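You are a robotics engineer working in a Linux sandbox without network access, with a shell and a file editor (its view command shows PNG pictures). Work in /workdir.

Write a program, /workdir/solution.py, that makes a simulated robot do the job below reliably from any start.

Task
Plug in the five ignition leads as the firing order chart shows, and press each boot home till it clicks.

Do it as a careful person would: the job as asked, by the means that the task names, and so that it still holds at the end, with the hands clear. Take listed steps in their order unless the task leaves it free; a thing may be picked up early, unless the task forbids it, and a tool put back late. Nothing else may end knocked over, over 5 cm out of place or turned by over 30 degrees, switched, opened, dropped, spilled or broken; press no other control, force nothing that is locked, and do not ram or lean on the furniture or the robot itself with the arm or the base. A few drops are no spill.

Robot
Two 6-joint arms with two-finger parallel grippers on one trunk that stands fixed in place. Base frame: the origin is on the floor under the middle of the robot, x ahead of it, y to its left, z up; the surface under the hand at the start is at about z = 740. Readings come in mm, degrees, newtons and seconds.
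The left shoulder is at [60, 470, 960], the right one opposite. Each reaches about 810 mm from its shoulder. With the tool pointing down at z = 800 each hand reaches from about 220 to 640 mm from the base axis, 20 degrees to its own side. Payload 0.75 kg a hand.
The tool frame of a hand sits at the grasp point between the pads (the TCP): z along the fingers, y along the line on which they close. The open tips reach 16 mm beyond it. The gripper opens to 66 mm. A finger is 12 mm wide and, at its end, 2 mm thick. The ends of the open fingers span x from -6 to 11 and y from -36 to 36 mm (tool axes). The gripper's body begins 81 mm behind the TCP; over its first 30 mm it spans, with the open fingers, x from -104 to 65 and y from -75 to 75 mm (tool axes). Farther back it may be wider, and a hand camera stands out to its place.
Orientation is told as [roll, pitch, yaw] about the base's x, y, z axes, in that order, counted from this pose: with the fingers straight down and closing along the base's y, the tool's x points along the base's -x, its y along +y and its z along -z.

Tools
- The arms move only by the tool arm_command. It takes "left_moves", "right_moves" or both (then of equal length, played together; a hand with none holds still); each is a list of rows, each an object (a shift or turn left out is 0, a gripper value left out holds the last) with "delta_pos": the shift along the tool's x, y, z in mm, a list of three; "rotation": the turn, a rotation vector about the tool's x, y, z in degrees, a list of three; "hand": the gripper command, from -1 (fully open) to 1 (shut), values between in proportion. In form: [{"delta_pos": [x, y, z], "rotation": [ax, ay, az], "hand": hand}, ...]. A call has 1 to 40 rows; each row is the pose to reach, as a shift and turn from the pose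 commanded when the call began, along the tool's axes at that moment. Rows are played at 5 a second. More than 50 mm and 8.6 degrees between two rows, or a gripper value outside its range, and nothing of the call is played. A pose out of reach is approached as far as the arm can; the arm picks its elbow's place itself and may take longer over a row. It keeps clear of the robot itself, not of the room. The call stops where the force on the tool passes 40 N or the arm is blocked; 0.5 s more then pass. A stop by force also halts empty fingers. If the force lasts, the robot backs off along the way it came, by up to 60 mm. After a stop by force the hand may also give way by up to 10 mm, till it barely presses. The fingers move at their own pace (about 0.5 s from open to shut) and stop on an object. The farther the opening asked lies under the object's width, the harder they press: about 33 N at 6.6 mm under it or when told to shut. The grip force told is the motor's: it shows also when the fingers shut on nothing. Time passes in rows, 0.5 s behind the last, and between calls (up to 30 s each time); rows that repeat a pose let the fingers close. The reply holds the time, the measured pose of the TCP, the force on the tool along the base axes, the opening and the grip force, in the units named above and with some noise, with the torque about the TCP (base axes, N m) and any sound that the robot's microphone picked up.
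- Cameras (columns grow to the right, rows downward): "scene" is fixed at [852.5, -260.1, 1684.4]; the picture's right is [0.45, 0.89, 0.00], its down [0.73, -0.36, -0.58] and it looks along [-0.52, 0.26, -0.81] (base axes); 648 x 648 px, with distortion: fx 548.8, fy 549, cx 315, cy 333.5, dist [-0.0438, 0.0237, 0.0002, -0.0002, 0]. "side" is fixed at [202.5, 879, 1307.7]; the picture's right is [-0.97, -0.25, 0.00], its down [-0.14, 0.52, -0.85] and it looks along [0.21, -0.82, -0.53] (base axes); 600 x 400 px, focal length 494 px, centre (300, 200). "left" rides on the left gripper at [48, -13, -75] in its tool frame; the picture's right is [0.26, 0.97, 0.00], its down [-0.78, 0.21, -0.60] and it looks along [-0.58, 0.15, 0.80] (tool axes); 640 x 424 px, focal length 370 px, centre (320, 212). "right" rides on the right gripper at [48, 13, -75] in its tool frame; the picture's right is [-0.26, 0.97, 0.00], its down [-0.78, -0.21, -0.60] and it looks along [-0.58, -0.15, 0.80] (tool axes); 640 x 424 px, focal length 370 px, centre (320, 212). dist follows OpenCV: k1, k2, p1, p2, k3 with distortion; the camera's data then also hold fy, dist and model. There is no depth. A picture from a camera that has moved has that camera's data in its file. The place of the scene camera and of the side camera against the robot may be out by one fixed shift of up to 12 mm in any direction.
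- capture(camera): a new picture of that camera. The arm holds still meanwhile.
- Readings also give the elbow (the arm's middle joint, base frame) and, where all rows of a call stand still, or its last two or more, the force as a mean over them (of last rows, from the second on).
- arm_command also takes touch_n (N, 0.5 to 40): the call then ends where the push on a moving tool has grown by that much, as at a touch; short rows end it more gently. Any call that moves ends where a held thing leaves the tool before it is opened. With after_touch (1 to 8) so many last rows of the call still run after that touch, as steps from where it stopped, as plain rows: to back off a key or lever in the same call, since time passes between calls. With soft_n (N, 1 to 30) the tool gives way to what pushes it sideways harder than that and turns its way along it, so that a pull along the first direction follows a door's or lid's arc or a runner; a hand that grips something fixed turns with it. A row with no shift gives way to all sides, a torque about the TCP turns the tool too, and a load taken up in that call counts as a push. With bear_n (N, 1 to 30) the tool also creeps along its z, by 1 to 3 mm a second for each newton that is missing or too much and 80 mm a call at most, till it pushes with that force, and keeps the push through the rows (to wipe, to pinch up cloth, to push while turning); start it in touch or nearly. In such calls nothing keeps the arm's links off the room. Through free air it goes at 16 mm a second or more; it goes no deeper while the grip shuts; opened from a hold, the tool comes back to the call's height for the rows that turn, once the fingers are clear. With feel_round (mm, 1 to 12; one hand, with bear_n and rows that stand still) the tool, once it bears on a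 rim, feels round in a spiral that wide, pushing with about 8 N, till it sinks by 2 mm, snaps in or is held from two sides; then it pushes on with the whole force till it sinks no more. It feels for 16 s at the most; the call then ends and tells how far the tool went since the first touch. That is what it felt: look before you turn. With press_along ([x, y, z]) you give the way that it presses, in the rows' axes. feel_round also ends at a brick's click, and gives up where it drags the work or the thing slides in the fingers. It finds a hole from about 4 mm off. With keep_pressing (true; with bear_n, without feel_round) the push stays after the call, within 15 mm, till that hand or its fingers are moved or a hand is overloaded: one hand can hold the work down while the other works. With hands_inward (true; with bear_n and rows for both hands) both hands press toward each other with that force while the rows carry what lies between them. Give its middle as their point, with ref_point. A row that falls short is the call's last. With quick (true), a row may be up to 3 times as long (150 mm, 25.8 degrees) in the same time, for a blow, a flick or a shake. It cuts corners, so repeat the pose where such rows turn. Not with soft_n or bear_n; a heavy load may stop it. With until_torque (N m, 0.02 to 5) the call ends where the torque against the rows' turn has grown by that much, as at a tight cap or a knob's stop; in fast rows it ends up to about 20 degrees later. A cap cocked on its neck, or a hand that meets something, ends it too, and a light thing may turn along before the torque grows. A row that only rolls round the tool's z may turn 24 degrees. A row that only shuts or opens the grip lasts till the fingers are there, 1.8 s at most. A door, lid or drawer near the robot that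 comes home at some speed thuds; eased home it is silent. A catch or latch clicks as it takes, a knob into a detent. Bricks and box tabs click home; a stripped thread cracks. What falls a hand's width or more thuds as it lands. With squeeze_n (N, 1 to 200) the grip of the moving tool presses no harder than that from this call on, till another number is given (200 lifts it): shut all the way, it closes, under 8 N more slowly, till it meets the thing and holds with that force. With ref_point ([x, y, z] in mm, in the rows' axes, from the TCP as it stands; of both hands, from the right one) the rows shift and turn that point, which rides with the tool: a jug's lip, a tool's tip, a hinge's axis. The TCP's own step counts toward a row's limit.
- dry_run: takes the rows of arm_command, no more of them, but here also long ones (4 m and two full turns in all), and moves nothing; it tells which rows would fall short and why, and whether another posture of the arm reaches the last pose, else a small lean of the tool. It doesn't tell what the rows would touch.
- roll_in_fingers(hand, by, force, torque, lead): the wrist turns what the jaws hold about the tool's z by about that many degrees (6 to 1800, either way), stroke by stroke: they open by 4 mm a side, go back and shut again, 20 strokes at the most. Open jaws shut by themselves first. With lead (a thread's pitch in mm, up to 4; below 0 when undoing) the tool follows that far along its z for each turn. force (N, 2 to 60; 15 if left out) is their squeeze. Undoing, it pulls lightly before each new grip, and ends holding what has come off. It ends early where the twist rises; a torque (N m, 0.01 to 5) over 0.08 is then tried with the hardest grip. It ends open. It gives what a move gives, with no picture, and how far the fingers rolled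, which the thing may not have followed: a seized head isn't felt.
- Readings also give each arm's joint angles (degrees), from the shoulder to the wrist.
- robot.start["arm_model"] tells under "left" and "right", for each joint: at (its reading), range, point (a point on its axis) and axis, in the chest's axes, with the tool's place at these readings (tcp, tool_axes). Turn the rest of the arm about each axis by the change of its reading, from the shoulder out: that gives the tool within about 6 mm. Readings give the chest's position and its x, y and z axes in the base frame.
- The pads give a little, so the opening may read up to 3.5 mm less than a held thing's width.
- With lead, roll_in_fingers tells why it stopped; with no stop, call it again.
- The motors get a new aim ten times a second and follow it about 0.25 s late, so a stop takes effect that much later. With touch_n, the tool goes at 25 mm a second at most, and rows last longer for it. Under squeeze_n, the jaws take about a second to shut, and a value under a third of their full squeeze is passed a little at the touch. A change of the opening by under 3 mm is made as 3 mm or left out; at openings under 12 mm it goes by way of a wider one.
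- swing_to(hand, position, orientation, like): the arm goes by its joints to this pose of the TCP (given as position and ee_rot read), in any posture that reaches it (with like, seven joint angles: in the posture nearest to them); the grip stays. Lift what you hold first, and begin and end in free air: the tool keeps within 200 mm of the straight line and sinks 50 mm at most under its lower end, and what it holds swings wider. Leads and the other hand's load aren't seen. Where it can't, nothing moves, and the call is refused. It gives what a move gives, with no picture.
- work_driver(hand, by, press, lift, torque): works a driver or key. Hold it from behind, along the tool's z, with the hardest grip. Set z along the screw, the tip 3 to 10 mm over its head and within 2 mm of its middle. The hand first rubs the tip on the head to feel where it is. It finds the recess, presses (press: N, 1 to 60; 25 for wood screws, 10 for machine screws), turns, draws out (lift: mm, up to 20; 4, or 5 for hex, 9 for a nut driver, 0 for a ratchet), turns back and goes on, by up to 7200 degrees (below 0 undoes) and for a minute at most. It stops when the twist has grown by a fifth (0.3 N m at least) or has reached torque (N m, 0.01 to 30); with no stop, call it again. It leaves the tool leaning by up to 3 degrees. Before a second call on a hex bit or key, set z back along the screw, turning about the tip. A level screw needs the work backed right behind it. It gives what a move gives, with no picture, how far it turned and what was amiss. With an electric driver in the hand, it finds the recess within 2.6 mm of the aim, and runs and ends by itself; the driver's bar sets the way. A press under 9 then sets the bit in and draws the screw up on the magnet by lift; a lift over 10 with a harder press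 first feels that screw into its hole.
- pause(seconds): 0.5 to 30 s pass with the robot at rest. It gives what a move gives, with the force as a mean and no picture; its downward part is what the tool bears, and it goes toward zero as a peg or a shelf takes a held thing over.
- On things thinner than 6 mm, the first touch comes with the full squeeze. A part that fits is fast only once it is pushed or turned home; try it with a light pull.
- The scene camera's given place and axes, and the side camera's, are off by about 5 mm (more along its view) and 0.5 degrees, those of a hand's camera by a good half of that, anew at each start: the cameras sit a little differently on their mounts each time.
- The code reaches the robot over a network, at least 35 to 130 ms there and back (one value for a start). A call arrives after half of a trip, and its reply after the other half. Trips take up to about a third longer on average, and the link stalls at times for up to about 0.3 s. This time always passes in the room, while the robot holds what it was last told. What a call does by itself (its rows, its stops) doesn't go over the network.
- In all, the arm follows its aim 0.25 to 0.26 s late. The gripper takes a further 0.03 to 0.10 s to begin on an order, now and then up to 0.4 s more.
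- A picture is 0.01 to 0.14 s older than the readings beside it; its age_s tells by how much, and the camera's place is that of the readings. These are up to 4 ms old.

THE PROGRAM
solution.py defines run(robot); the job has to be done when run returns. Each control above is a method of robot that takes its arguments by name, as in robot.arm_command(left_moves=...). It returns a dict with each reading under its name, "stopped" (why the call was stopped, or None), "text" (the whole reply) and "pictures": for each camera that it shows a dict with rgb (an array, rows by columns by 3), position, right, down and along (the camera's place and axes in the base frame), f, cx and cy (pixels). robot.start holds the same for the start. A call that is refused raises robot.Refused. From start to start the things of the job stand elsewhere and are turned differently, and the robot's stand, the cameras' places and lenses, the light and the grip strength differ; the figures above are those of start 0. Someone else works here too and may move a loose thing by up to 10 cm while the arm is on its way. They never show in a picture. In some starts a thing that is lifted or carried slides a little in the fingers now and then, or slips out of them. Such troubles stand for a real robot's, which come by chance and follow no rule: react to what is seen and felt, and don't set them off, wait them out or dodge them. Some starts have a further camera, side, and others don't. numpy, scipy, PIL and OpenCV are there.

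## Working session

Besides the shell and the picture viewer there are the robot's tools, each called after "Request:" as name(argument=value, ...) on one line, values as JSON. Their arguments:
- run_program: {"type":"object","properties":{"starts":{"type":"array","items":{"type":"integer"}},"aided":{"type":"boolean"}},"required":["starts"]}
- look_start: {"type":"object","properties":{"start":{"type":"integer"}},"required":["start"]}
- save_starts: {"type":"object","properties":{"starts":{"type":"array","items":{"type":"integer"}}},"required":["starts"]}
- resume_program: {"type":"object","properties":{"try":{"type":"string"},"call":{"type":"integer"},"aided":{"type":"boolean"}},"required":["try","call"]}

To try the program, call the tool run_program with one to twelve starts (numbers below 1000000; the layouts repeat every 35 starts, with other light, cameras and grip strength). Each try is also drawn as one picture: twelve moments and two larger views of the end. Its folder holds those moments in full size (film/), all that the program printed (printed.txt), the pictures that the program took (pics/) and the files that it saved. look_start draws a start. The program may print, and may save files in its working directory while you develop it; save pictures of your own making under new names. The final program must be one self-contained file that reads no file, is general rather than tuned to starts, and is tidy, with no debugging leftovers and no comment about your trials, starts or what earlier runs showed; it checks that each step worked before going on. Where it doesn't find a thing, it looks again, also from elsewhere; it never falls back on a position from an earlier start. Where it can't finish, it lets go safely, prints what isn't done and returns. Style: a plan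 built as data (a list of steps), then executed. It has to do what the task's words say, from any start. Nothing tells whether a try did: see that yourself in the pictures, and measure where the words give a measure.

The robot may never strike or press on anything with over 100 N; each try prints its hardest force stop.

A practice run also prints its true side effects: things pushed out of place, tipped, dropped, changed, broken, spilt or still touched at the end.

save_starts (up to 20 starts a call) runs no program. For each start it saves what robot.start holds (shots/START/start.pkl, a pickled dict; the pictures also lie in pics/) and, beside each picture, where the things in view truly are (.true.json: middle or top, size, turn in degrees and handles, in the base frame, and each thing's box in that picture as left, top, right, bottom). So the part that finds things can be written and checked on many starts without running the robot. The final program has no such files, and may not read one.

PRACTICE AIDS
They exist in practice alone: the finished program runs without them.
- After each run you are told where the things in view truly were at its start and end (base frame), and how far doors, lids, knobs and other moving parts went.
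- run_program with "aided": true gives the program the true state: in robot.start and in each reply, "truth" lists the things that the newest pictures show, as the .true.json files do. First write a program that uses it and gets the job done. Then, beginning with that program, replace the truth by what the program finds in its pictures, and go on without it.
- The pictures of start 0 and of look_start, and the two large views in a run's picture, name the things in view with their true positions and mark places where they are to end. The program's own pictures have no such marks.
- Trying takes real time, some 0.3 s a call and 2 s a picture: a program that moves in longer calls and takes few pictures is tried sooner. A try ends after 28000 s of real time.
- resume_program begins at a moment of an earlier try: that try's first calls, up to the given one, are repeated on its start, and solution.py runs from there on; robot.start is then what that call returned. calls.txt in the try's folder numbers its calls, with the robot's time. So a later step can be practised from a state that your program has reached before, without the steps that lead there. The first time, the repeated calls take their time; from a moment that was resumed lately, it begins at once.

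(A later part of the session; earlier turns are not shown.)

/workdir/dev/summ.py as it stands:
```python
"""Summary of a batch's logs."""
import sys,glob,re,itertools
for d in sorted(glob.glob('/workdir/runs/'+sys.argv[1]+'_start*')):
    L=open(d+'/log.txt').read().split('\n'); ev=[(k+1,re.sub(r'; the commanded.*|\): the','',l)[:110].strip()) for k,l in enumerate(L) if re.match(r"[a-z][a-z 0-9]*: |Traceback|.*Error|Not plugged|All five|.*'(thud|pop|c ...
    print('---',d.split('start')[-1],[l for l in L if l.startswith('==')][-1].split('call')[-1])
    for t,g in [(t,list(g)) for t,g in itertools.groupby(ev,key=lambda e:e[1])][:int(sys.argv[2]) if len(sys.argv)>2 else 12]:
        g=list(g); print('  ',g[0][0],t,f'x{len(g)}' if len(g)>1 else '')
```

Request:
run_program(starts=[40,52,53,56,57,58,59,60,61,62,64,85])

```text
start 40: the program ran to its end; ended at 926 s after 528 calls; force stops 0; side effects: none; picture: runs/037_start40/film.png
truly, at the start (base frame, mm): red ignition lead middle [460.0, 531.0, 744.0]; red short boot middle [336.0, 559.0, 748.0], turned 89.0 degrees; red long boot middle [323.0, 508.0, 749.0], turned 88.0 degrees; red ignition lead middle [462.0, 437.0, 744.0]; red short boot middle [339.0, 405.0, 748.0], turned 116.0 degrees; red long boot middle [351.0, 353.0, 749.0], turned 116.0 degrees; red ignition lead middle [458.0, -146.0, 744.0]; red short boot middle [337.0, -108.0, 748.0], turned 84.0 degrees; red long boot middle [320.0, -158.0, 749.0], turned 84.0 degrees; red ignition lead middle [463.0, -299.0, 744.0]; red short boot middle [352.0, -237.0, 748.0], turned 72.0 degrees; red long boot middle [325.0, -283.0, 749.0], turned 72.0 degrees; black ignition lead middle [291.0, 130.0, 744.0]; black short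 boot middle [275.0, 286.0, 748.0], turned 6.0 degrees; black short boot middle [306.0, -26.0, 748.0], turned -174.0 degrees; firing order chart middle [691.0, 216.0, 873.0], turned -85.0 degrees
truly, at the end (base frame, mm): red ignition lead middle [435.0, 229.0, 946.0]; red short boot middle [372.0, 186.0, 843.0], turned 62.0 degrees; red long boot middle [508.0, 228.0, 811.0], turned -53.0 degrees; red ignition lead middle [442.0, 147.0, 944.0]; red short boot middle [372.0, 134.0, 843.0], turned -91.0 degrees; red long boot middle [508.0, 143.0, 811.0], turned -83.0 degrees; red ignition lead middle [478.0, 54.0, 950.0]; red short boot middle [424.0, 134.0, 843.0], turned 32.0 degrees; red long boot middle [508.0, -28.0, 811.0], turned 90.0 degrees; red ignition lead middle [478.0, 121.0, 953.0]; red short boot middle [424.0, 186.0, 843.0], turned 40.0 degrees; red long boot middle [508.0, 57.0, 811.0], turned 93.0 degrees; black ignition lead middle [407.0, 88.0, 930.0]; black short boot middle [398.0, 160.0, 843.0], turned 1.0 degrees; black short boot middle [398.0, 10.0, 863.0], turned 81.0 degrees

start 52: the program ran to its end; ended at 760 s after 385 calls; force stops 21, the hardest at 72 N; side effects: spark lead b is still touched; ignition chart is still touched; spark lead is still touched; spark lead a does not stay where it was left; picture: runs/037_start52/film.png
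truly, at the start (base frame, mm): red ignition lead middle [531.0, 514.0, 744.0]; red short boot middle [405.0, 499.0, 748.0], turned 108.0 degrees; red long boot middle [410.0, 446.0, 749.0], turned 108.0 degrees; red ignition lead middle [498.0, 339.0, 746.0]; red short boot middle [374.0, 363.0, 748.0], turned 91.0 degrees; red long boot middle [363.0, 311.0, 749.0], turned 90.0 degrees; red ignition lead middle [442.0, -242.0, 744.0]; red short boot middle [326.0, -193.0, 748.0], turned 79.0 degrees; red long boot middle [304.0, -242.0, 749.0], turned 78.0 degrees; red ignition lead middle [477.0, -457.0, 744.0]; red short boot middle [382.0, -374.0, 748.0], turned 60.0 degrees; red long boot middle [346.0, -413.0, 749.0], turned 60.0 degrees; black ignition lead middle [268.0, 86.0, 744.0]; black short boot middle [263.0, 243.0, 748.0], turned 2.0 degrees; black short boot middle [274.0, -71.0, 748.0], turned -178.0 degrees; firing order chart middle [668.0, 144.0, 874.0], turned -89.0 degrees
truly, at the end (base frame, mm): red ignition lead middle [566.0, 542.0, 744.0]; red short boot middle [435.0, 549.0, 748.0], turned 87.0 degrees; red long boot middle [444.0, 475.0, 749.0], turned 103.0 degrees; red ignition lead middle [383.0, 351.0, 892.0]; red short boot middle [270.0, 340.0, 758.0], turned -77.0 degrees; red long boot middle [328.0, 373.0, 872.0], turned 40.0 degrees; red ignition lead middle [478.0, 72.0, 953.0]; red short boot middle [425.0, 136.0, 843.0], turned 51.0 degrees; red long boot middle [508.0, 7.0, 811.0], turned 96.0 degrees; red ignition lead middle [469.0, 1.0, 949.0]; red short boot middle [424.0, 84.0, 843.0], turned 107.0 degrees; red long boot middle [508.0, -78.0, 811.0], turned 90.0 degrees; black ignition lead middle [269.0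, 86.0, 744.0]; black short boot middle [266.0, 243.0, 748.0], turned 0.0 degrees; black short boot middle [274.0, -71.0, 748.0], turned -178.0 degrees; firing order chart middle [286.0, 481.0, 820.0], turned 108.0 degrees

start 53: the program ran to its end; ended at 962 s after 549 calls; force stops 0; side effects: none; picture: runs/037_start53/film.png
truly, at the start (base frame, mm): red ignition lead middle [466.0, 267.0, 748.0]; red short boot middle [370.0, 356.0, 748.0], turned 59.0 degrees; red long boot middle [329.0, 294.0, 749.0], turned 57.0 degrees; red ignition lead middle [502.0, 251.0, 746.0]; red short boot middle [384.0, 211.0, 748.0], turned 115.0 degrees; red long boot middle [388.0, 177.0, 749.0], turned 114.0 degrees; red ignition lead middle [515.0, -389.0, 744.0]; red short boot middle [429.0, -296.0, 748.0], turned 54.0 degrees; red long boot middle [390.0, -332.0, 749.0], turned 54.0 degrees; red ignition lead middle [503.0, -498.0, 744.0]; red short boot middle [381.0, -464.0, 748.0], turned 86.0 degrees; red long boot middle [366.0, -515.0, 749.0], turned 86.0 degrees; black ignition lead middle [274.0, 23.0, 744.0]; black short boot middle [259.0, 179.0, 748.0], turned 5.0 degrees; black short boot middle [288.0, -134.0, 748.0], turned -175.0 degrees; firing order chart middle [692.0, 23.0, 873.0], turned -84.0 degrees
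truly, at the end (base frame, mm): red ignition lead middle [449.0, 47.0, 951.0]; red short boot middle [372.0, 36.0, 843.0], turned 139.0 degrees; red long boot middle [508.0, 78.0, 811.0], turned 93.0 degrees; red ignition lead middle [486.0, -97.0, 949.0]; red short boot middle [424.0, -16.0, 843.0], turned 7.0 degrees; red long boot middle [508.0, -178.0, 811.0], turned 52.0 degrees; red ignition lead middle [469.0, -31.0, 952.0]; red short boot middle [424.0, 36.0, 843.0], turned 116.0 degrees; red long boot middle [508.0, -93.0, 812.0], turned 89.0 degrees; red ignition lead middle [449.0, 9.0, 947.0]; red short boot middle [372.0, -16.0, 843.0], turned 16.0 degrees; red long boot middle [508.0, -7.0, 811.0], turned -71.0 degrees; black ignition lead middle [396.0, -61.0, 931.0]; black short boot middle [398.0, 10.0, 843.0], turned -23.0 degrees; black short boot middle [398.0, -140.0, 863.0], turned 161.0 degrees

start 56: the program ran to its end; ended at 855 s after 489 calls; force stops 0; side effects: none; picture: runs/037_start56/film.png
truly, at the start (base frame, mm): red ignition lead middle [410.0, 503.0, 744.0]; red short boot middle [284.0, 487.0, 748.0], turned 106.0 degrees; red long boot middle [289.0, 439.0, 749.0], turned 108.0 degrees; red ignition lead middle [429.0, 419.0, 744.0]; red short boot middle [314.0, 372.0, 748.0], turned 125.0 degrees; red long boot middle [329.0, 319.0, 749.0], turned 125.0 degrees; red ignition lead middle [432.0, -195.0, 744.0]; red short boot middle [307.0, -180.0, 748.0], turned 94.0 degrees; red long boot middle [299.0, -232.0, 749.0], turned 94.0 degrees; red ignition lead middle [536.0, -348.0, 744.0]; red short boot middle [429.0, -279.0, 748.0], turned 69.0 degrees; red long boot middle [400.0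, -324.0, 749.0], turned 68.0 degrees; black ignition lead middle [261.0, 14.0, 744.0]; black short boot middle [280.0, 169.0, 748.0], turned -7.0 degrees; black short boot middle [241.0, -142.0, 748.0], turned 173.0 degrees; firing order chart middle [695.0, 161.0, 873.0], turned -88.0 degrees
truly, at the end (base frame, mm): red ignition lead middle [445.0, 100.0, 949.0]; red short boot middle [372.0, 84.0, 843.0], turned 92.0 degrees; red long boot middle [508.0, 93.0, 811.0], turned -83.0 degrees; red ignition lead middle [484.0, 4.0, 949.0]; red short boot middle [424.0, 84.0, 843.0], turned 31.0 degrees; red long boot middle [508.0, -78.0, 811.0], turned 46.0 degrees; red ignition lead middle [478.0, 71.0, 953.0]; red short boot middle [424.0, 136.0, 843.0], turned 38.0 degrees; red long boot middle [508.0, 7.0, 811.0], turned 97.0 degrees; red ignition lead middle [449.0, 173.0, 952.0]; red short boot middle [372.0, 136.0, 843.0], turned 53.0 degrees; red long boot middle [508.0, 178.0, 811.0], turned 131.0 degrees; black ignition lead middle [396.0, 40.0, 931.0]; black short boot middle [398.0, 110.0, 843.0], turned -7.0 degrees; black short boot middle [398.0, -40.0, 863.0], turned 139.0 degrees

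start 57: the program ran to its end; ended at 915 s after 524 calls; force stops 0; side effects: none; picture: runs/037_start57/film.png
truly, at the start (base frame, mm): red ignition lead middle [457.0, 390.0, 746.0]; red short boot middle [346.0, 453.0, 748.0], turned 71.0 degrees; red long boot middle [323.0, 410.0, 749.0], turned 69.0 degrees; red ignition lead middle [456.0, 324.0, 746.0]; red short boot middle [331.0, 329.0, 748.0], turned 91.0 degrees; red long boot middle [323.0, 286.0, 749.0], turned 95.0 degrees; red ignition lead middle [498.0, -310.0, 744.0]; red short boot middle [408.0, -222.0, 748.0], turned 57.0 degrees; red long boot middle [370.0, -259.0, 749.0], turned 57.0 degrees; red ignition lead middle [397.0, -245.0, 746.0]; red short boot middle [273.0, -238.0, 748.0], turned 97.0 degrees; red long boot middle [268.0, -291.0, 749.0], turned 96.0 degrees; black ignition lead middle [295.0, 36.0, 744.0]; black short boot middle [282.0, 193.0, 748.0], turned 5.0 degrees; black short boot middle [308.0, -120.0, 748.0], turned -175.0 degrees; firing order chart middle [698.0, 36.0, 873.0], turned -82.0 degrees
truly, at the end (base frame, mm): red ignition lead middle [451.0, 142.0, 950.0]; red short boot middle [372.0, 136.0, 843.0], turned -113.0 degrees; red long boot middle [508.0, 178.0, 811.0], turned 128.0 degrees; red ignition lead middle [444.0, 87.0, 952.0]; red short boot middle [372.0, 84.0, 843.0], turned 91.0 degrees; red long boot middle [508.0, 93.0, 811.0], turned -83.0 degrees; red ignition lead middle [473.0, 3.0, 950.0]; red short boot middle [424.0, 84.0, 843.0], turned 74.0 degrees; red long boot middle [508.0, -78.0, 811.0], turned 89.0 degrees; red ignition lead middle [476.0, 75.0, 953.0]; red short boot middle [424.0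, 136.0, 843.0], turned 48.0 degrees; red long boot middle [508.0, 7.0, 812.0], turned 96.0 degrees; black ignition lead middle [395.0, 40.0, 931.0]; black short boot middle [398.0, 110.0, 843.0], turned -16.0 degrees; black short boot middle [398.0, -40.0, 863.0], turned 148.0 degrees

start 58: the program ran to its end; ended at 1723 s after 1122 calls; force stops 7, the hardest at 40 N; side effects: none; picture: runs/037_start58/film.png
truly, at the start (base frame, mm): red ignition lead middle [476.0, 381.0, 744.0]; red short boot middle [355.0, 344.0, 748.0], turned 119.0 degrees; red long boot middle [369.0, 293.0, 749.0], turned 118.0 degrees; red ignition lead middle [408.0, 282.0, 745.0]; red short boot middle [288.0, 266.0, 748.0], turned 103.0 degrees; red long boot middle [288.0, 213.0, 749.0], turned 102.0 degrees; red ignition lead middle [496.0, -314.0, 747.0]; red short boot middle [378.0, -271.0, 748.0], turned 80.0 degrees; red long boot middle [358.0, -319.0, 749.0], turned 83.0 degrees; red ignition lead middle [389.0, -480.0, 744.0]; red short boot middle [278.0, -419.0, 748.0], turned 73.0 degrees; red long boot middle [251.0, -466.0, 749.0], turned 72.0 degrees; black ignition lead middle [240.0, -135.0, 744.0]; black short boot middle [239.0, 22.0, 748.0], turned 0.0 degrees; black short boot middle [241.0, -292.0, 748.0], turned -180.0 degrees; firing order chart middle [667.0, -108.0, 873.0], turned -89.0 degrees
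truly, at the end (base frame, mm): red ignition lead middle [436.0, 72.0, 942.0]; red short boot middle [372.0, 36.0, 843.0], turned -156.0 degrees; red long boot middle [508.0, 78.0, 811.0], turned -53.0 degrees; red ignition lead middle [433.0, -8.0, 943.0]; red short boot middle [372.0, -16.0, 843.0], turned 162.0 degrees; red long boot middle [508.0, -7.0, 811.0], turned -67.0 degrees; red ignition lead middle [432.0, -84.0, 849.0]; red short boot middle [424.0, -16.0, 843.0], turned -23.0 degrees; red long boot middle [329.0, -123.0, 757.0], turned -33.0 degrees; red ignition lead middle [479.0, -29.0, 953.0]; red short boot middle [424.0, 36.0, 843.0], turned 38.0 degrees; red long boot middle [508.0, -92.0, 811.0], turned 84.0 degrees; black ignition lead middle [399.0, -62.0, 931.0]; black short boot middle [398.0, 10.0, 843.0], turned -16.0 degrees; black short boot middle [398.0, -140.0, 863.0], turned 97.0 degrees; firing order chart middle [639.0, -305.0, 922.0], turned 157.0 degrees

start 59: the program ran to its end; ended at 978 s after 546 calls; force stops 0; side effects: none; picture: runs/037_start59/film.png
truly, at the start (base frame, mm): red ignition lead middle [494.0, 374.0, 744.0]; red short boot middle [407.0, 467.0, 748.0], turned 54.0 degrees; red long boot middle [368.0, 431.0, 749.0], turned 54.0 degrees; red ignition lead middle [434.0, 214.0, 749.0]; red short boot middle [336.0, 275.0, 748.0], turned 52.0 degrees; red long boot middle [295.0, 241.0, 749.0], turned 52.0 degrees; red ignition lead middle [476.0, -296.0, 744.0]; red short boot middle [367.0, -232.0, 748.0], turned 71.0 degrees; red long boot middle [339.0, -277.0, 749.0], turned 71.0 degrees; red ignition lead middle [394.0, -361.0, 744.0]; red short boot middle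 [268.0, -346.0, 748.0], turned 95.0 degrees; red long boot middle [260.0, -398.0, 749.0], turned 94.0 degrees; black ignition lead middle [277.0, -13.0, 744.0]; black short boot middle [260.0, 143.0, 748.0], turned 6.0 degrees; black short boot middle [294.0, -170.0, 748.0], turned -174.0 degrees
truly, at the end (base frame, mm): red ignition lead middle [440.0, 48.0, 945.0]; red short boot middle [372.0, 34.0, 843.0], turned -158.0 degrees; red long boot middle [508.0, 43.0, 811.0], turned -83.0 degrees; red ignition lead middle [481.0, -32.0, 946.0]; red short boot middle [424.0, 34.0, 843.0], turned 22.0 degrees; red long boot middle [508.0, -127.0, 811.0], turned 79.0 degrees; red ignition lead middle [443.0, 126.0, 950.0]; red short boot middle [372.0, 86.0, 843.0], turned 38.0 degrees; red long boot middle [508.0, 128.0, 811.0], turned -114.0 degrees; red ignition lead middle [478.0, 24.0, 953.0]; red short boot middle [424.0, 86.0, 843.0], turned 42.0 degrees; red long boot middle [508.0, -42.0, 811.0], turned 99.0 degrees; black ignition lead middle [394.0, -8.0, 931.0]; black short boot middle [398.0, 60.0, 843.0], turned -154.0 degrees; black short boot middle [398.0, -90.0, 863.0], turned 146.0 degrees

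start 60: the program ran to its end; ended at 892 s after 514 calls; force stops 0; side effects: none; picture: runs/037_start60/film.png
truly, at the start (base frame, mm): red ignition lead middle [598.0, 362.0, 745.0]; red short boot middle [472.0, 381.0, 748.0], turned 94.0 degrees; red long boot middle [465.0, 339.0, 749.0], turned 78.0 degrees; red ignition lead middle [533.0, 286.0, 746.0]; red short boot middle [416.0, 253.0, 748.0], turned 119.0 degrees; red long boot middle [419.0, 202.0, 749.0], turned 117.0 degrees; red ignition lead middle [555.0, -343.0, 744.0]; red short boot middle [440.0, -289.0, 748.0], turned 76.0 degrees; red long boot middle [417.0, -336.0, 749.0], turned 76.0 degrees; red ignition lead middle [509.0, -430.0, 744.0]; red short boot middle [383.0, -412.0, 748.0], turned 93.0 degrees; red long boot middle [374.0, -464.0, 749.0], turned 93.0 degrees; black ignition lead middle [334.0, 20.0, 744.0]; black short boot middle [311.0, 175.0, 748.0], turned 9.0 degrees; black short boot middle [358.0, -136.0, 748.0], turned -172.0 degrees; firing order chart middle [751.0, 57.0, 873.0], turned -82.0 degrees
truly, at the end (base frame, mm): red ignition lead middle [487.0, 70.0, 942.0]; red short boot middle [422.0, 36.0, 843.0], turned -154.0 degrees; red long boot middle [558.0, 78.0, 811.0], turned -53.0 degrees; red ignition lead middle [489.0, -4.0, 944.0]; red short boot middle [422.0, -16.0, 843.0], turned -117.0 degrees; red long boot middle [558.0, -7.0, 812.0], turned -60.0 degrees; red ignition lead middle [525.0, -31.0, 953.0]; red short boot middle [474.0, 36.0, 843.0], turned 60.0 degrees; red long boot middle [558.0, -93.0, 811.0], turned 82.0 degrees; red ignition lead middle [521.0, -98.0, 950.0]; red short boot middle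 [474.0, -16.0, 843.0], turned 97.0 degrees; red long boot middle [558.0, -177.0, 811.0], turned 75.0 degrees; black ignition lead middle [455.0, -62.0, 931.0]; black short boot middle [448.0, 10.0, 843.0], turned 2.0 degrees; black short boot middle [448.0, -140.0, 863.0], turned 61.0 degrees

start 61: the program ran to its end; ended at 818 s after 475 calls; force stops 0; side effects: none; picture: runs/037_start61/film.png
truly, at the start (base frame, mm): red ignition lead middle [521.0, 402.0, 745.0]; red short boot middle [394.0, 411.0, 748.0], turned 99.0 degrees; red long boot middle [390.0, 360.0, 750.0], turned 81.0 degrees; red ignition lead middle [436.0, 331.0, 746.0]; red short boot middle [312.0, 321.0, 748.0], turned 108.0 degrees; red long boot middle [311.0, 268.0, 749.0], turned 106.0 degrees; red ignition lead middle [476.0, -236.0, 744.0]; red short boot middle [350.0, -223.0, 748.0], turned 96.0 degrees; red long boot middle [344.0, -276.0, 749.0], turned 95.0 degrees; red ignition lead middle [448.0, -351.0, 744.0]; red short boot middle [321.0, -347.0, 748.0], turned 99.0 degrees; red long boot middle [318.0, -400.0, 749.0], turned 99.0 degrees; black ignition lead middle [325.0, 37.0, 744.0]; black short boot middle [294.0, 191.0, 748.0], turned 11.0 degrees; black short boot middle [355.0, -117.0, 748.0], turned -169.0 degrees
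truly, at the end (base frame, mm): red ignition lead middle [488.0, 117.0, 943.0]; red short boot middle [422.0, 86.0, 843.0], turned -132.0 degrees; red long boot middle [558.0, 128.0, 812.0], turned -53.0 degrees; red ignition lead middle [490.0, 50.0, 943.0]; red short boot middle [422.0, 34.0, 843.0], turned -166.0 degrees; red long boot middle [558.0, 43.0, 811.0], turned -64.0 degrees; red ignition lead middle [524.0, -47.0, 951.0]; red short boot middle [474.0, 34.0, 843.0], turned 73.0 degrees; red long boot middle [558.0, -128.0, 811.0], turned 81.0 degrees; red ignition lead middle [526.0, 21.0, 952.0]; red short boot middle [474.0, 86.0, 843.0], turned 102.0 degrees; red long boot middle [558.0, -43.0, 811.0], turned 96.0 degrees; black ignition lead middle [448.0, -11.0, 931.0]; black short boot middle [448.0, 60.0, 843.0], turned -15.0 degrees; black short boot middle [448.0, -90.0, 863.0], turned 82.0 degrees

start 62: the program ran to its end; ended at 961 s after 552 calls; force stops 0; side effects: none; picture: runs/037_start62/film.png
truly, at the start (base frame, mm): red ignition lead middle [551.0, 413.0, 744.0]; red short boot middle [425.0, 415.0, 748.0], turned 101.0 degrees; red long boot middle [423.0, 362.0, 749.0], turned 100.0 degrees; red ignition lead middle [513.0, 217.0, 749.0]; red short boot middle [413.0, 280.0, 748.0], turned 57.0 degrees; red long boot middle [374.0, 243.0, 749.0], turned 56.0 degrees; red ignition lead middle [453.0, -233.0, 744.0]; red short boot middle [326.0, -217.0, 748.0], turned 97.0 degrees; red long boot middle [321.0, -270.0, 749.0], turned 97.0 degrees; red ignition lead middle [591.0, -425.0, 744.0]; red short boot middle [467.0, -402.0, 748.0], turned 91.0 degrees; red long boot middle [456.0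, -454.0, 749.0], turned 91.0 degrees; black ignition lead middle [303.0, 34.0, 744.0]; black short boot middle [298.0, 190.0, 748.0], turned 2.0 degrees; black short boot middle [307.0, -123.0, 748.0], turned -178.0 degrees
truly, at the end (base frame, mm): red ignition lead middle [492.0, 47.0, 944.0]; red short boot middle [422.0, 34.0, 843.0], turned -164.0 degrees; red long boot middle [558.0, 43.0, 811.0], turned -67.0 degrees; red ignition lead middle [494.0, 74.0, 942.0]; red short boot middle [422.0, 86.0, 843.0], turned -154.0 degrees; red long boot middle [558.0, 128.0, 811.0], turned 129.0 degrees; red ignition lead middle [532.0, 24.0, 951.0]; red short boot middle [474.0, 86.0, 843.0], turned 105.0 degrees; red long boot middle [558.0, -43.0, 811.0], turned 99.0 degrees; red ignition lead middle [527.0, -47.0, 951.0]; red short boot middle [475.0, 34.0, 843.0], turned 56.0 degrees; red long boot middle [558.0, -128.0, 811.0], turned 82.0 degrees; black ignition lead middle [449.0, -12.0, 931.0]; black short boot middle [448.0, 60.0, 843.0], turned -15.0 degrees; black short boot middle [448.0, -90.0, 863.0], turned 60.0 degrees

start 64: the program ran to its end; ended at 845 s after 512 calls; force stops 0; side effects: none; picture: runs/037_start64/film.png
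truly, at the start (base frame, mm): red ignition lead middle [570.0, 541.0, 744.0]; red short boot middle [445.0, 526.0, 748.0], turned 108.0 degrees; red long boot middle [450.0, 473.0, 749.0], turned 110.0 degrees; red ignition lead middle [506.0, 439.0, 744.0]; red short boot middle [384.0, 402.0, 748.0], turned 119.0 degrees; red long boot middle [400.0, 351.0, 749.0], turned 119.0 degrees; red ignition lead middle [433.0, -158.0, 744.0]; red short boot middle [307.0, -150.0, 748.0], turned 98.0 degrees; red long boot middle [302.0, -203.0, 749.0], turned 97.0 degrees; red ignition lead middle [494.0, -387.0, 744.0]; red short boot middle [393.0, -310.0, 748.0], turned 64.0 degrees; red long boot middle [360.0, -352.0, 749.0], turned 64.0 degrees; black ignition lead middle [318.0, 93.0, 744.0]; black short boot middle [360.0, 244.0, 748.0], turned -15.0 degrees; black short boot middle [276.0, -58.0, 748.0], turned 164.0 degrees
truly, at the end (base frame, mm): red ignition lead middle [485.0, 214.0, 943.0]; red short boot middle [422.0, 186.0, 843.0], turned -100.0 degrees; red long boot middle [558.0, 228.0, 811.0], turned -53.0 degrees; red ignition lead middle [491.0, 157.0, 941.0]; red short boot middle [422.0, 134.0, 843.0], turned -120.0 degrees; red long boot middle [558.0, 143.0, 811.0], turned -75.0 degrees; red ignition lead middle [519.0, 51.0, 950.0]; red short boot middle [474.0, 134.0, 843.0], turned 107.0 degrees; red long boot middle [558.0, -28.0, 811.0], turned 82.0 degrees; red ignition lead middle [529.0, 125.0, 952.0]; red short boot middle [474.0, 186.0, 843.0], turned 95.0 degrees; red long boot middle [558.0, 58.0, 811.0], turned 86.0 degrees; black ignition lead middle [453.0, 89.0, 931.0]; black short boot middle [448.0, 160.0, 843.0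], turned -4.0 degrees; black short boot middle [448.0, 10.0, 863.0], turned 97.0 degrees

start 85: the program ran to its end; ended at 980 s after 560 calls; force stops 0; side effects: none; picture: runs/037_start85/film.png
truly, at the start (base frame, mm): red ignition lead middle [523.0, 265.0, 746.0]; red short boot middle [459.0, 364.0, 749.0], turned -139.0 degrees; red long boot middle [408.0, 338.0, 749.0], turned -117.0 degrees; red ignition lead middle [477.0, 202.0, 756.0]; red short boot middle [394.0, 211.0, 748.0], turned 53.0 degrees; red long boot middle [352.0, 176.0, 749.0], turned 57.0 degrees; red ignition lead middle [534.0, -265.0, 762.0]; red short boot middle [414.0, -254.0, 749.0], turned -96.0 degrees; red long boot middle [399.0, -276.0, 751.0], turned -83.0 degrees; red ignition lead middle [491.0, -342.0, 744.0]; red short boot middle [367.0, -379.0, 748.0], turned 115.0 degrees; red long boot middle [387.0, -427.0, 749.0], turned 114.0 degrees; black ignition lead middle [352.0, -67.0, 744.0]; black short boot middle [367.0, 90.0, 748.0], turned -5.0 degrees; black short boot middle [338.0, -223.0, 748.0], turned 174.0 degrees
truly, at the end (base frame, mm): red ignition lead middle [497.0, -12.0, 953.0]; red short boot middle [422.0, -16.0, 843.0], turned 171.0 degrees; red long boot middle [558.0, -7.0, 811.0], turned 120.0 degrees; red ignition lead middle [534.0, -62.0, 884.0]; red short boot middle [474.0, -16.0, 843.0], turned 7.0 degrees; red long boot middle [558.0, -177.0, 811.0], turned 107.0 degrees; red ignition lead middle [504.0, 34.0, 946.0]; red short boot middle [422.0, 36.0, 843.0], turned 175.0 degrees; red long boot middle [558.0, 78.0, 811.0], turned 81.0 degrees; red ignition lead middle [528.0, -29.0, 953.0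]; red short boot middle [474.0, 36.0, 843.0], turned 65.0 degrees; red long boot middle [558.0, -93.0, 811.0], turned 82.0 degrees; black ignition lead middle [451.0, -63.0, 931.0]; black short boot middle [448.0, 10.0, 843.0], turned 1.0 degrees; black short boot middle [448.0, -140.0, 863.0], turned 45.0 degrees
```

```bash
cd /workdir; cp -r src src_037; ls; wc -l src/*; python3 dev/summ.py 037 40
```

```text
dev
pics
runs
shots
solution.py
src
src_030
src_033
src_036
src_037
start0
v
  123 src/a_geom.py
  217 src/b_shapes.py
  345 src/c_view.py
  324 src/d_arm.py
  213 src/e_room.py
  689 src/f_job.py
    4 src/z_dev.py
 1915 total
--- 40  528 t=926 cpu=89
   210 black lead: the right arm was stopped: out of reach 
   396 red lead 1: the right arm was stopped: out of reach 
   479 All five leads are plugged in. 
--- 52  380 t=749 cpu=52
   203 red lead 2: the hanging boot is not to be seen x3
   270 [285 arm_command] {'stopped': 'stopped in row 11 (left hand force on the tool passed its limit at 45 N (the 
   271 red lead 2: the left arm was stopped: stopped in row 11 (left hand force on the tool passed its limit at 45 N 
   283 red lead 2: the left arm was stopped: stopped in row 11 (left hand force on the tool passed its limit at 72 N 
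   295 red lead 2: the left arm was stopped: stopped in row 10 (left hand force on the tool passed its limit at 61 N 
   307 red lead 2: the left arm was stopped: stopped in row 10 (left hand force on the tool passed its limit at 47 N 
   319 red lead 2: the left arm was stopped: stopped in row 10 (left hand force on the tool passed its limit at 62 N 
   331 red lead 2: the left arm was stopped: stopped in row 11 (left hand force on the tool passed its limit at 51 N 
   343 red lead 2: the left arm was stopped: stopped in row 11 (left hand force on the tool passed its limit at 48 N 
   355 red lead 2: the left arm was stopped: stopped in row 11 (left hand force on the tool passed its limit at 44 N 
   367 red lead 2: the left arm was stopped: stopped in row 11 (left hand force on the tool passed its limit at 45 N 
   375 the hands: the left arm was stopped: stopped in row 11 (left hand force on the tool passed its limit at 45 N ( 
   383 the hands: the left arm was stopped: stopped in row 10 (left hand force on the tool passed its limit at 40 N ( 
   391 the hands: the left arm was stopped: stopped in row 9 (left hand force on the tool passed its limit at 56 N (t 
   399 the hands: the left arm was stopped: stopped in row 10 (left hand force on the tool passed its limit at 52 N ( 
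   407 the hands: the left arm was stopped: stopped in row 10 (left hand force on the tool passed its limit at 47 N ( 
   415 the hands: the left arm was stopped: stopped in row 10 (left hand force on the tool passed its limit at 43 N ( 
   423 the hands: the left arm was stopped: stopped in row 10 (left hand force on the tool passed its limit at 44 N ( 
   431 the hands: the left arm was stopped: stopped in row 10 (left hand force on the tool passed its limit at 47 N ( 
   439 the hands: the left arm was stopped: stopped in row 10 (left hand force on the tool passed its limit at 44 N ( 
   447 the hands: the left arm was stopped: stopped in row 10 (left hand force on the tool passed its limit at 45 N ( 
   455 the hands: the left arm was stopped: stopped in row 10 (left hand force on the tool passed its limit at 46 N ( 
   463 the hands: the left arm was stopped: stopped in row 10 (left hand force on the tool passed its limit at 45 N ( 
   464 Not plugged in: well 1, well 2, tower 1, tower 2, centre tower, coil 
--- 53  549 t=962 cpu=92
   406 red lead 1: the boot sat badly in the left hand 
   483 All five leads are plugged in. 
--- 56  489 t=855 cpu=90
   454 All five leads are plugged in. 
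--- 57  524 t=914 cpu=94
   164 red lead 4: the boot has slid in the right hand 
   408 red lead 1: the boot sat badly in the right hand 
   484 All five leads are plugged in. 
--- 58  1122 t=1723 cpu=117
   181 red lead 4: the right arm was stopped: stopped in row 3 (right hand force on the tool passed its limit at 40 N 
   198 red lead 4: the boot has slid in the right hand 
   256 red lead 4: the boot does not find well 4 
   303 red lead 4: the boot has slid in the right hand 
   361 red lead 4: the boot does not find well 4 x2
   430 red lead 4: the right arm was stopped: stopped in row 4 (right hand force on the tool passed its limit at 40 N 
   441 red lead 4: the right arm was stopped: stopped in row 5 (right hand force on the tool passed its limit at 40 N x4
   485 red lead 4: the right arm was stopped: stopped in row 3 (right hand force on the tool passed its limit at 40 N 
   597 black lead: the right arm was stopped: out of reach 
   702 red lead 1: the left arm was stopped: out of reach x7
   846 Not plugged in: well 4 
--- 59  546 t=978 cpu=106
   42 red lead 3: the boot slipped out of the right hand 
   329 black lead: the boot slipped out of the left hand 
   505 All five leads are plugged in. 
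--- 60  514 t=892 cpu=78
   198 black lead: the boot slipped out of the left hand 
   217 black lead: the boot slipped out of the right hand 
   455 All five leads are plugged in. 
--- 61  475 t=818 cpu=82
   68 red lead 3: the right arm was stopped: out of reach 
   323 black lead: the boot has slid in the left hand 
   444 All five leads are plugged in. 
--- 62  552 t=961 cpu=92
   122 red lead 4: the boot slipped out of the left hand 
   401 red lead 1: the boot sat badly in the left hand 
   489 All five leads are plugged in. 
--- 64  512 t=845 cpu=79
   66 red lead 3: the right arm was stopped: out of reach 
   433 All five leads are plugged in. 
--- 85  560 t=980 cpu=96
   421 red lead 1: the boot sat badly in the right hand 
   494 All five leads are plugged in. 
```

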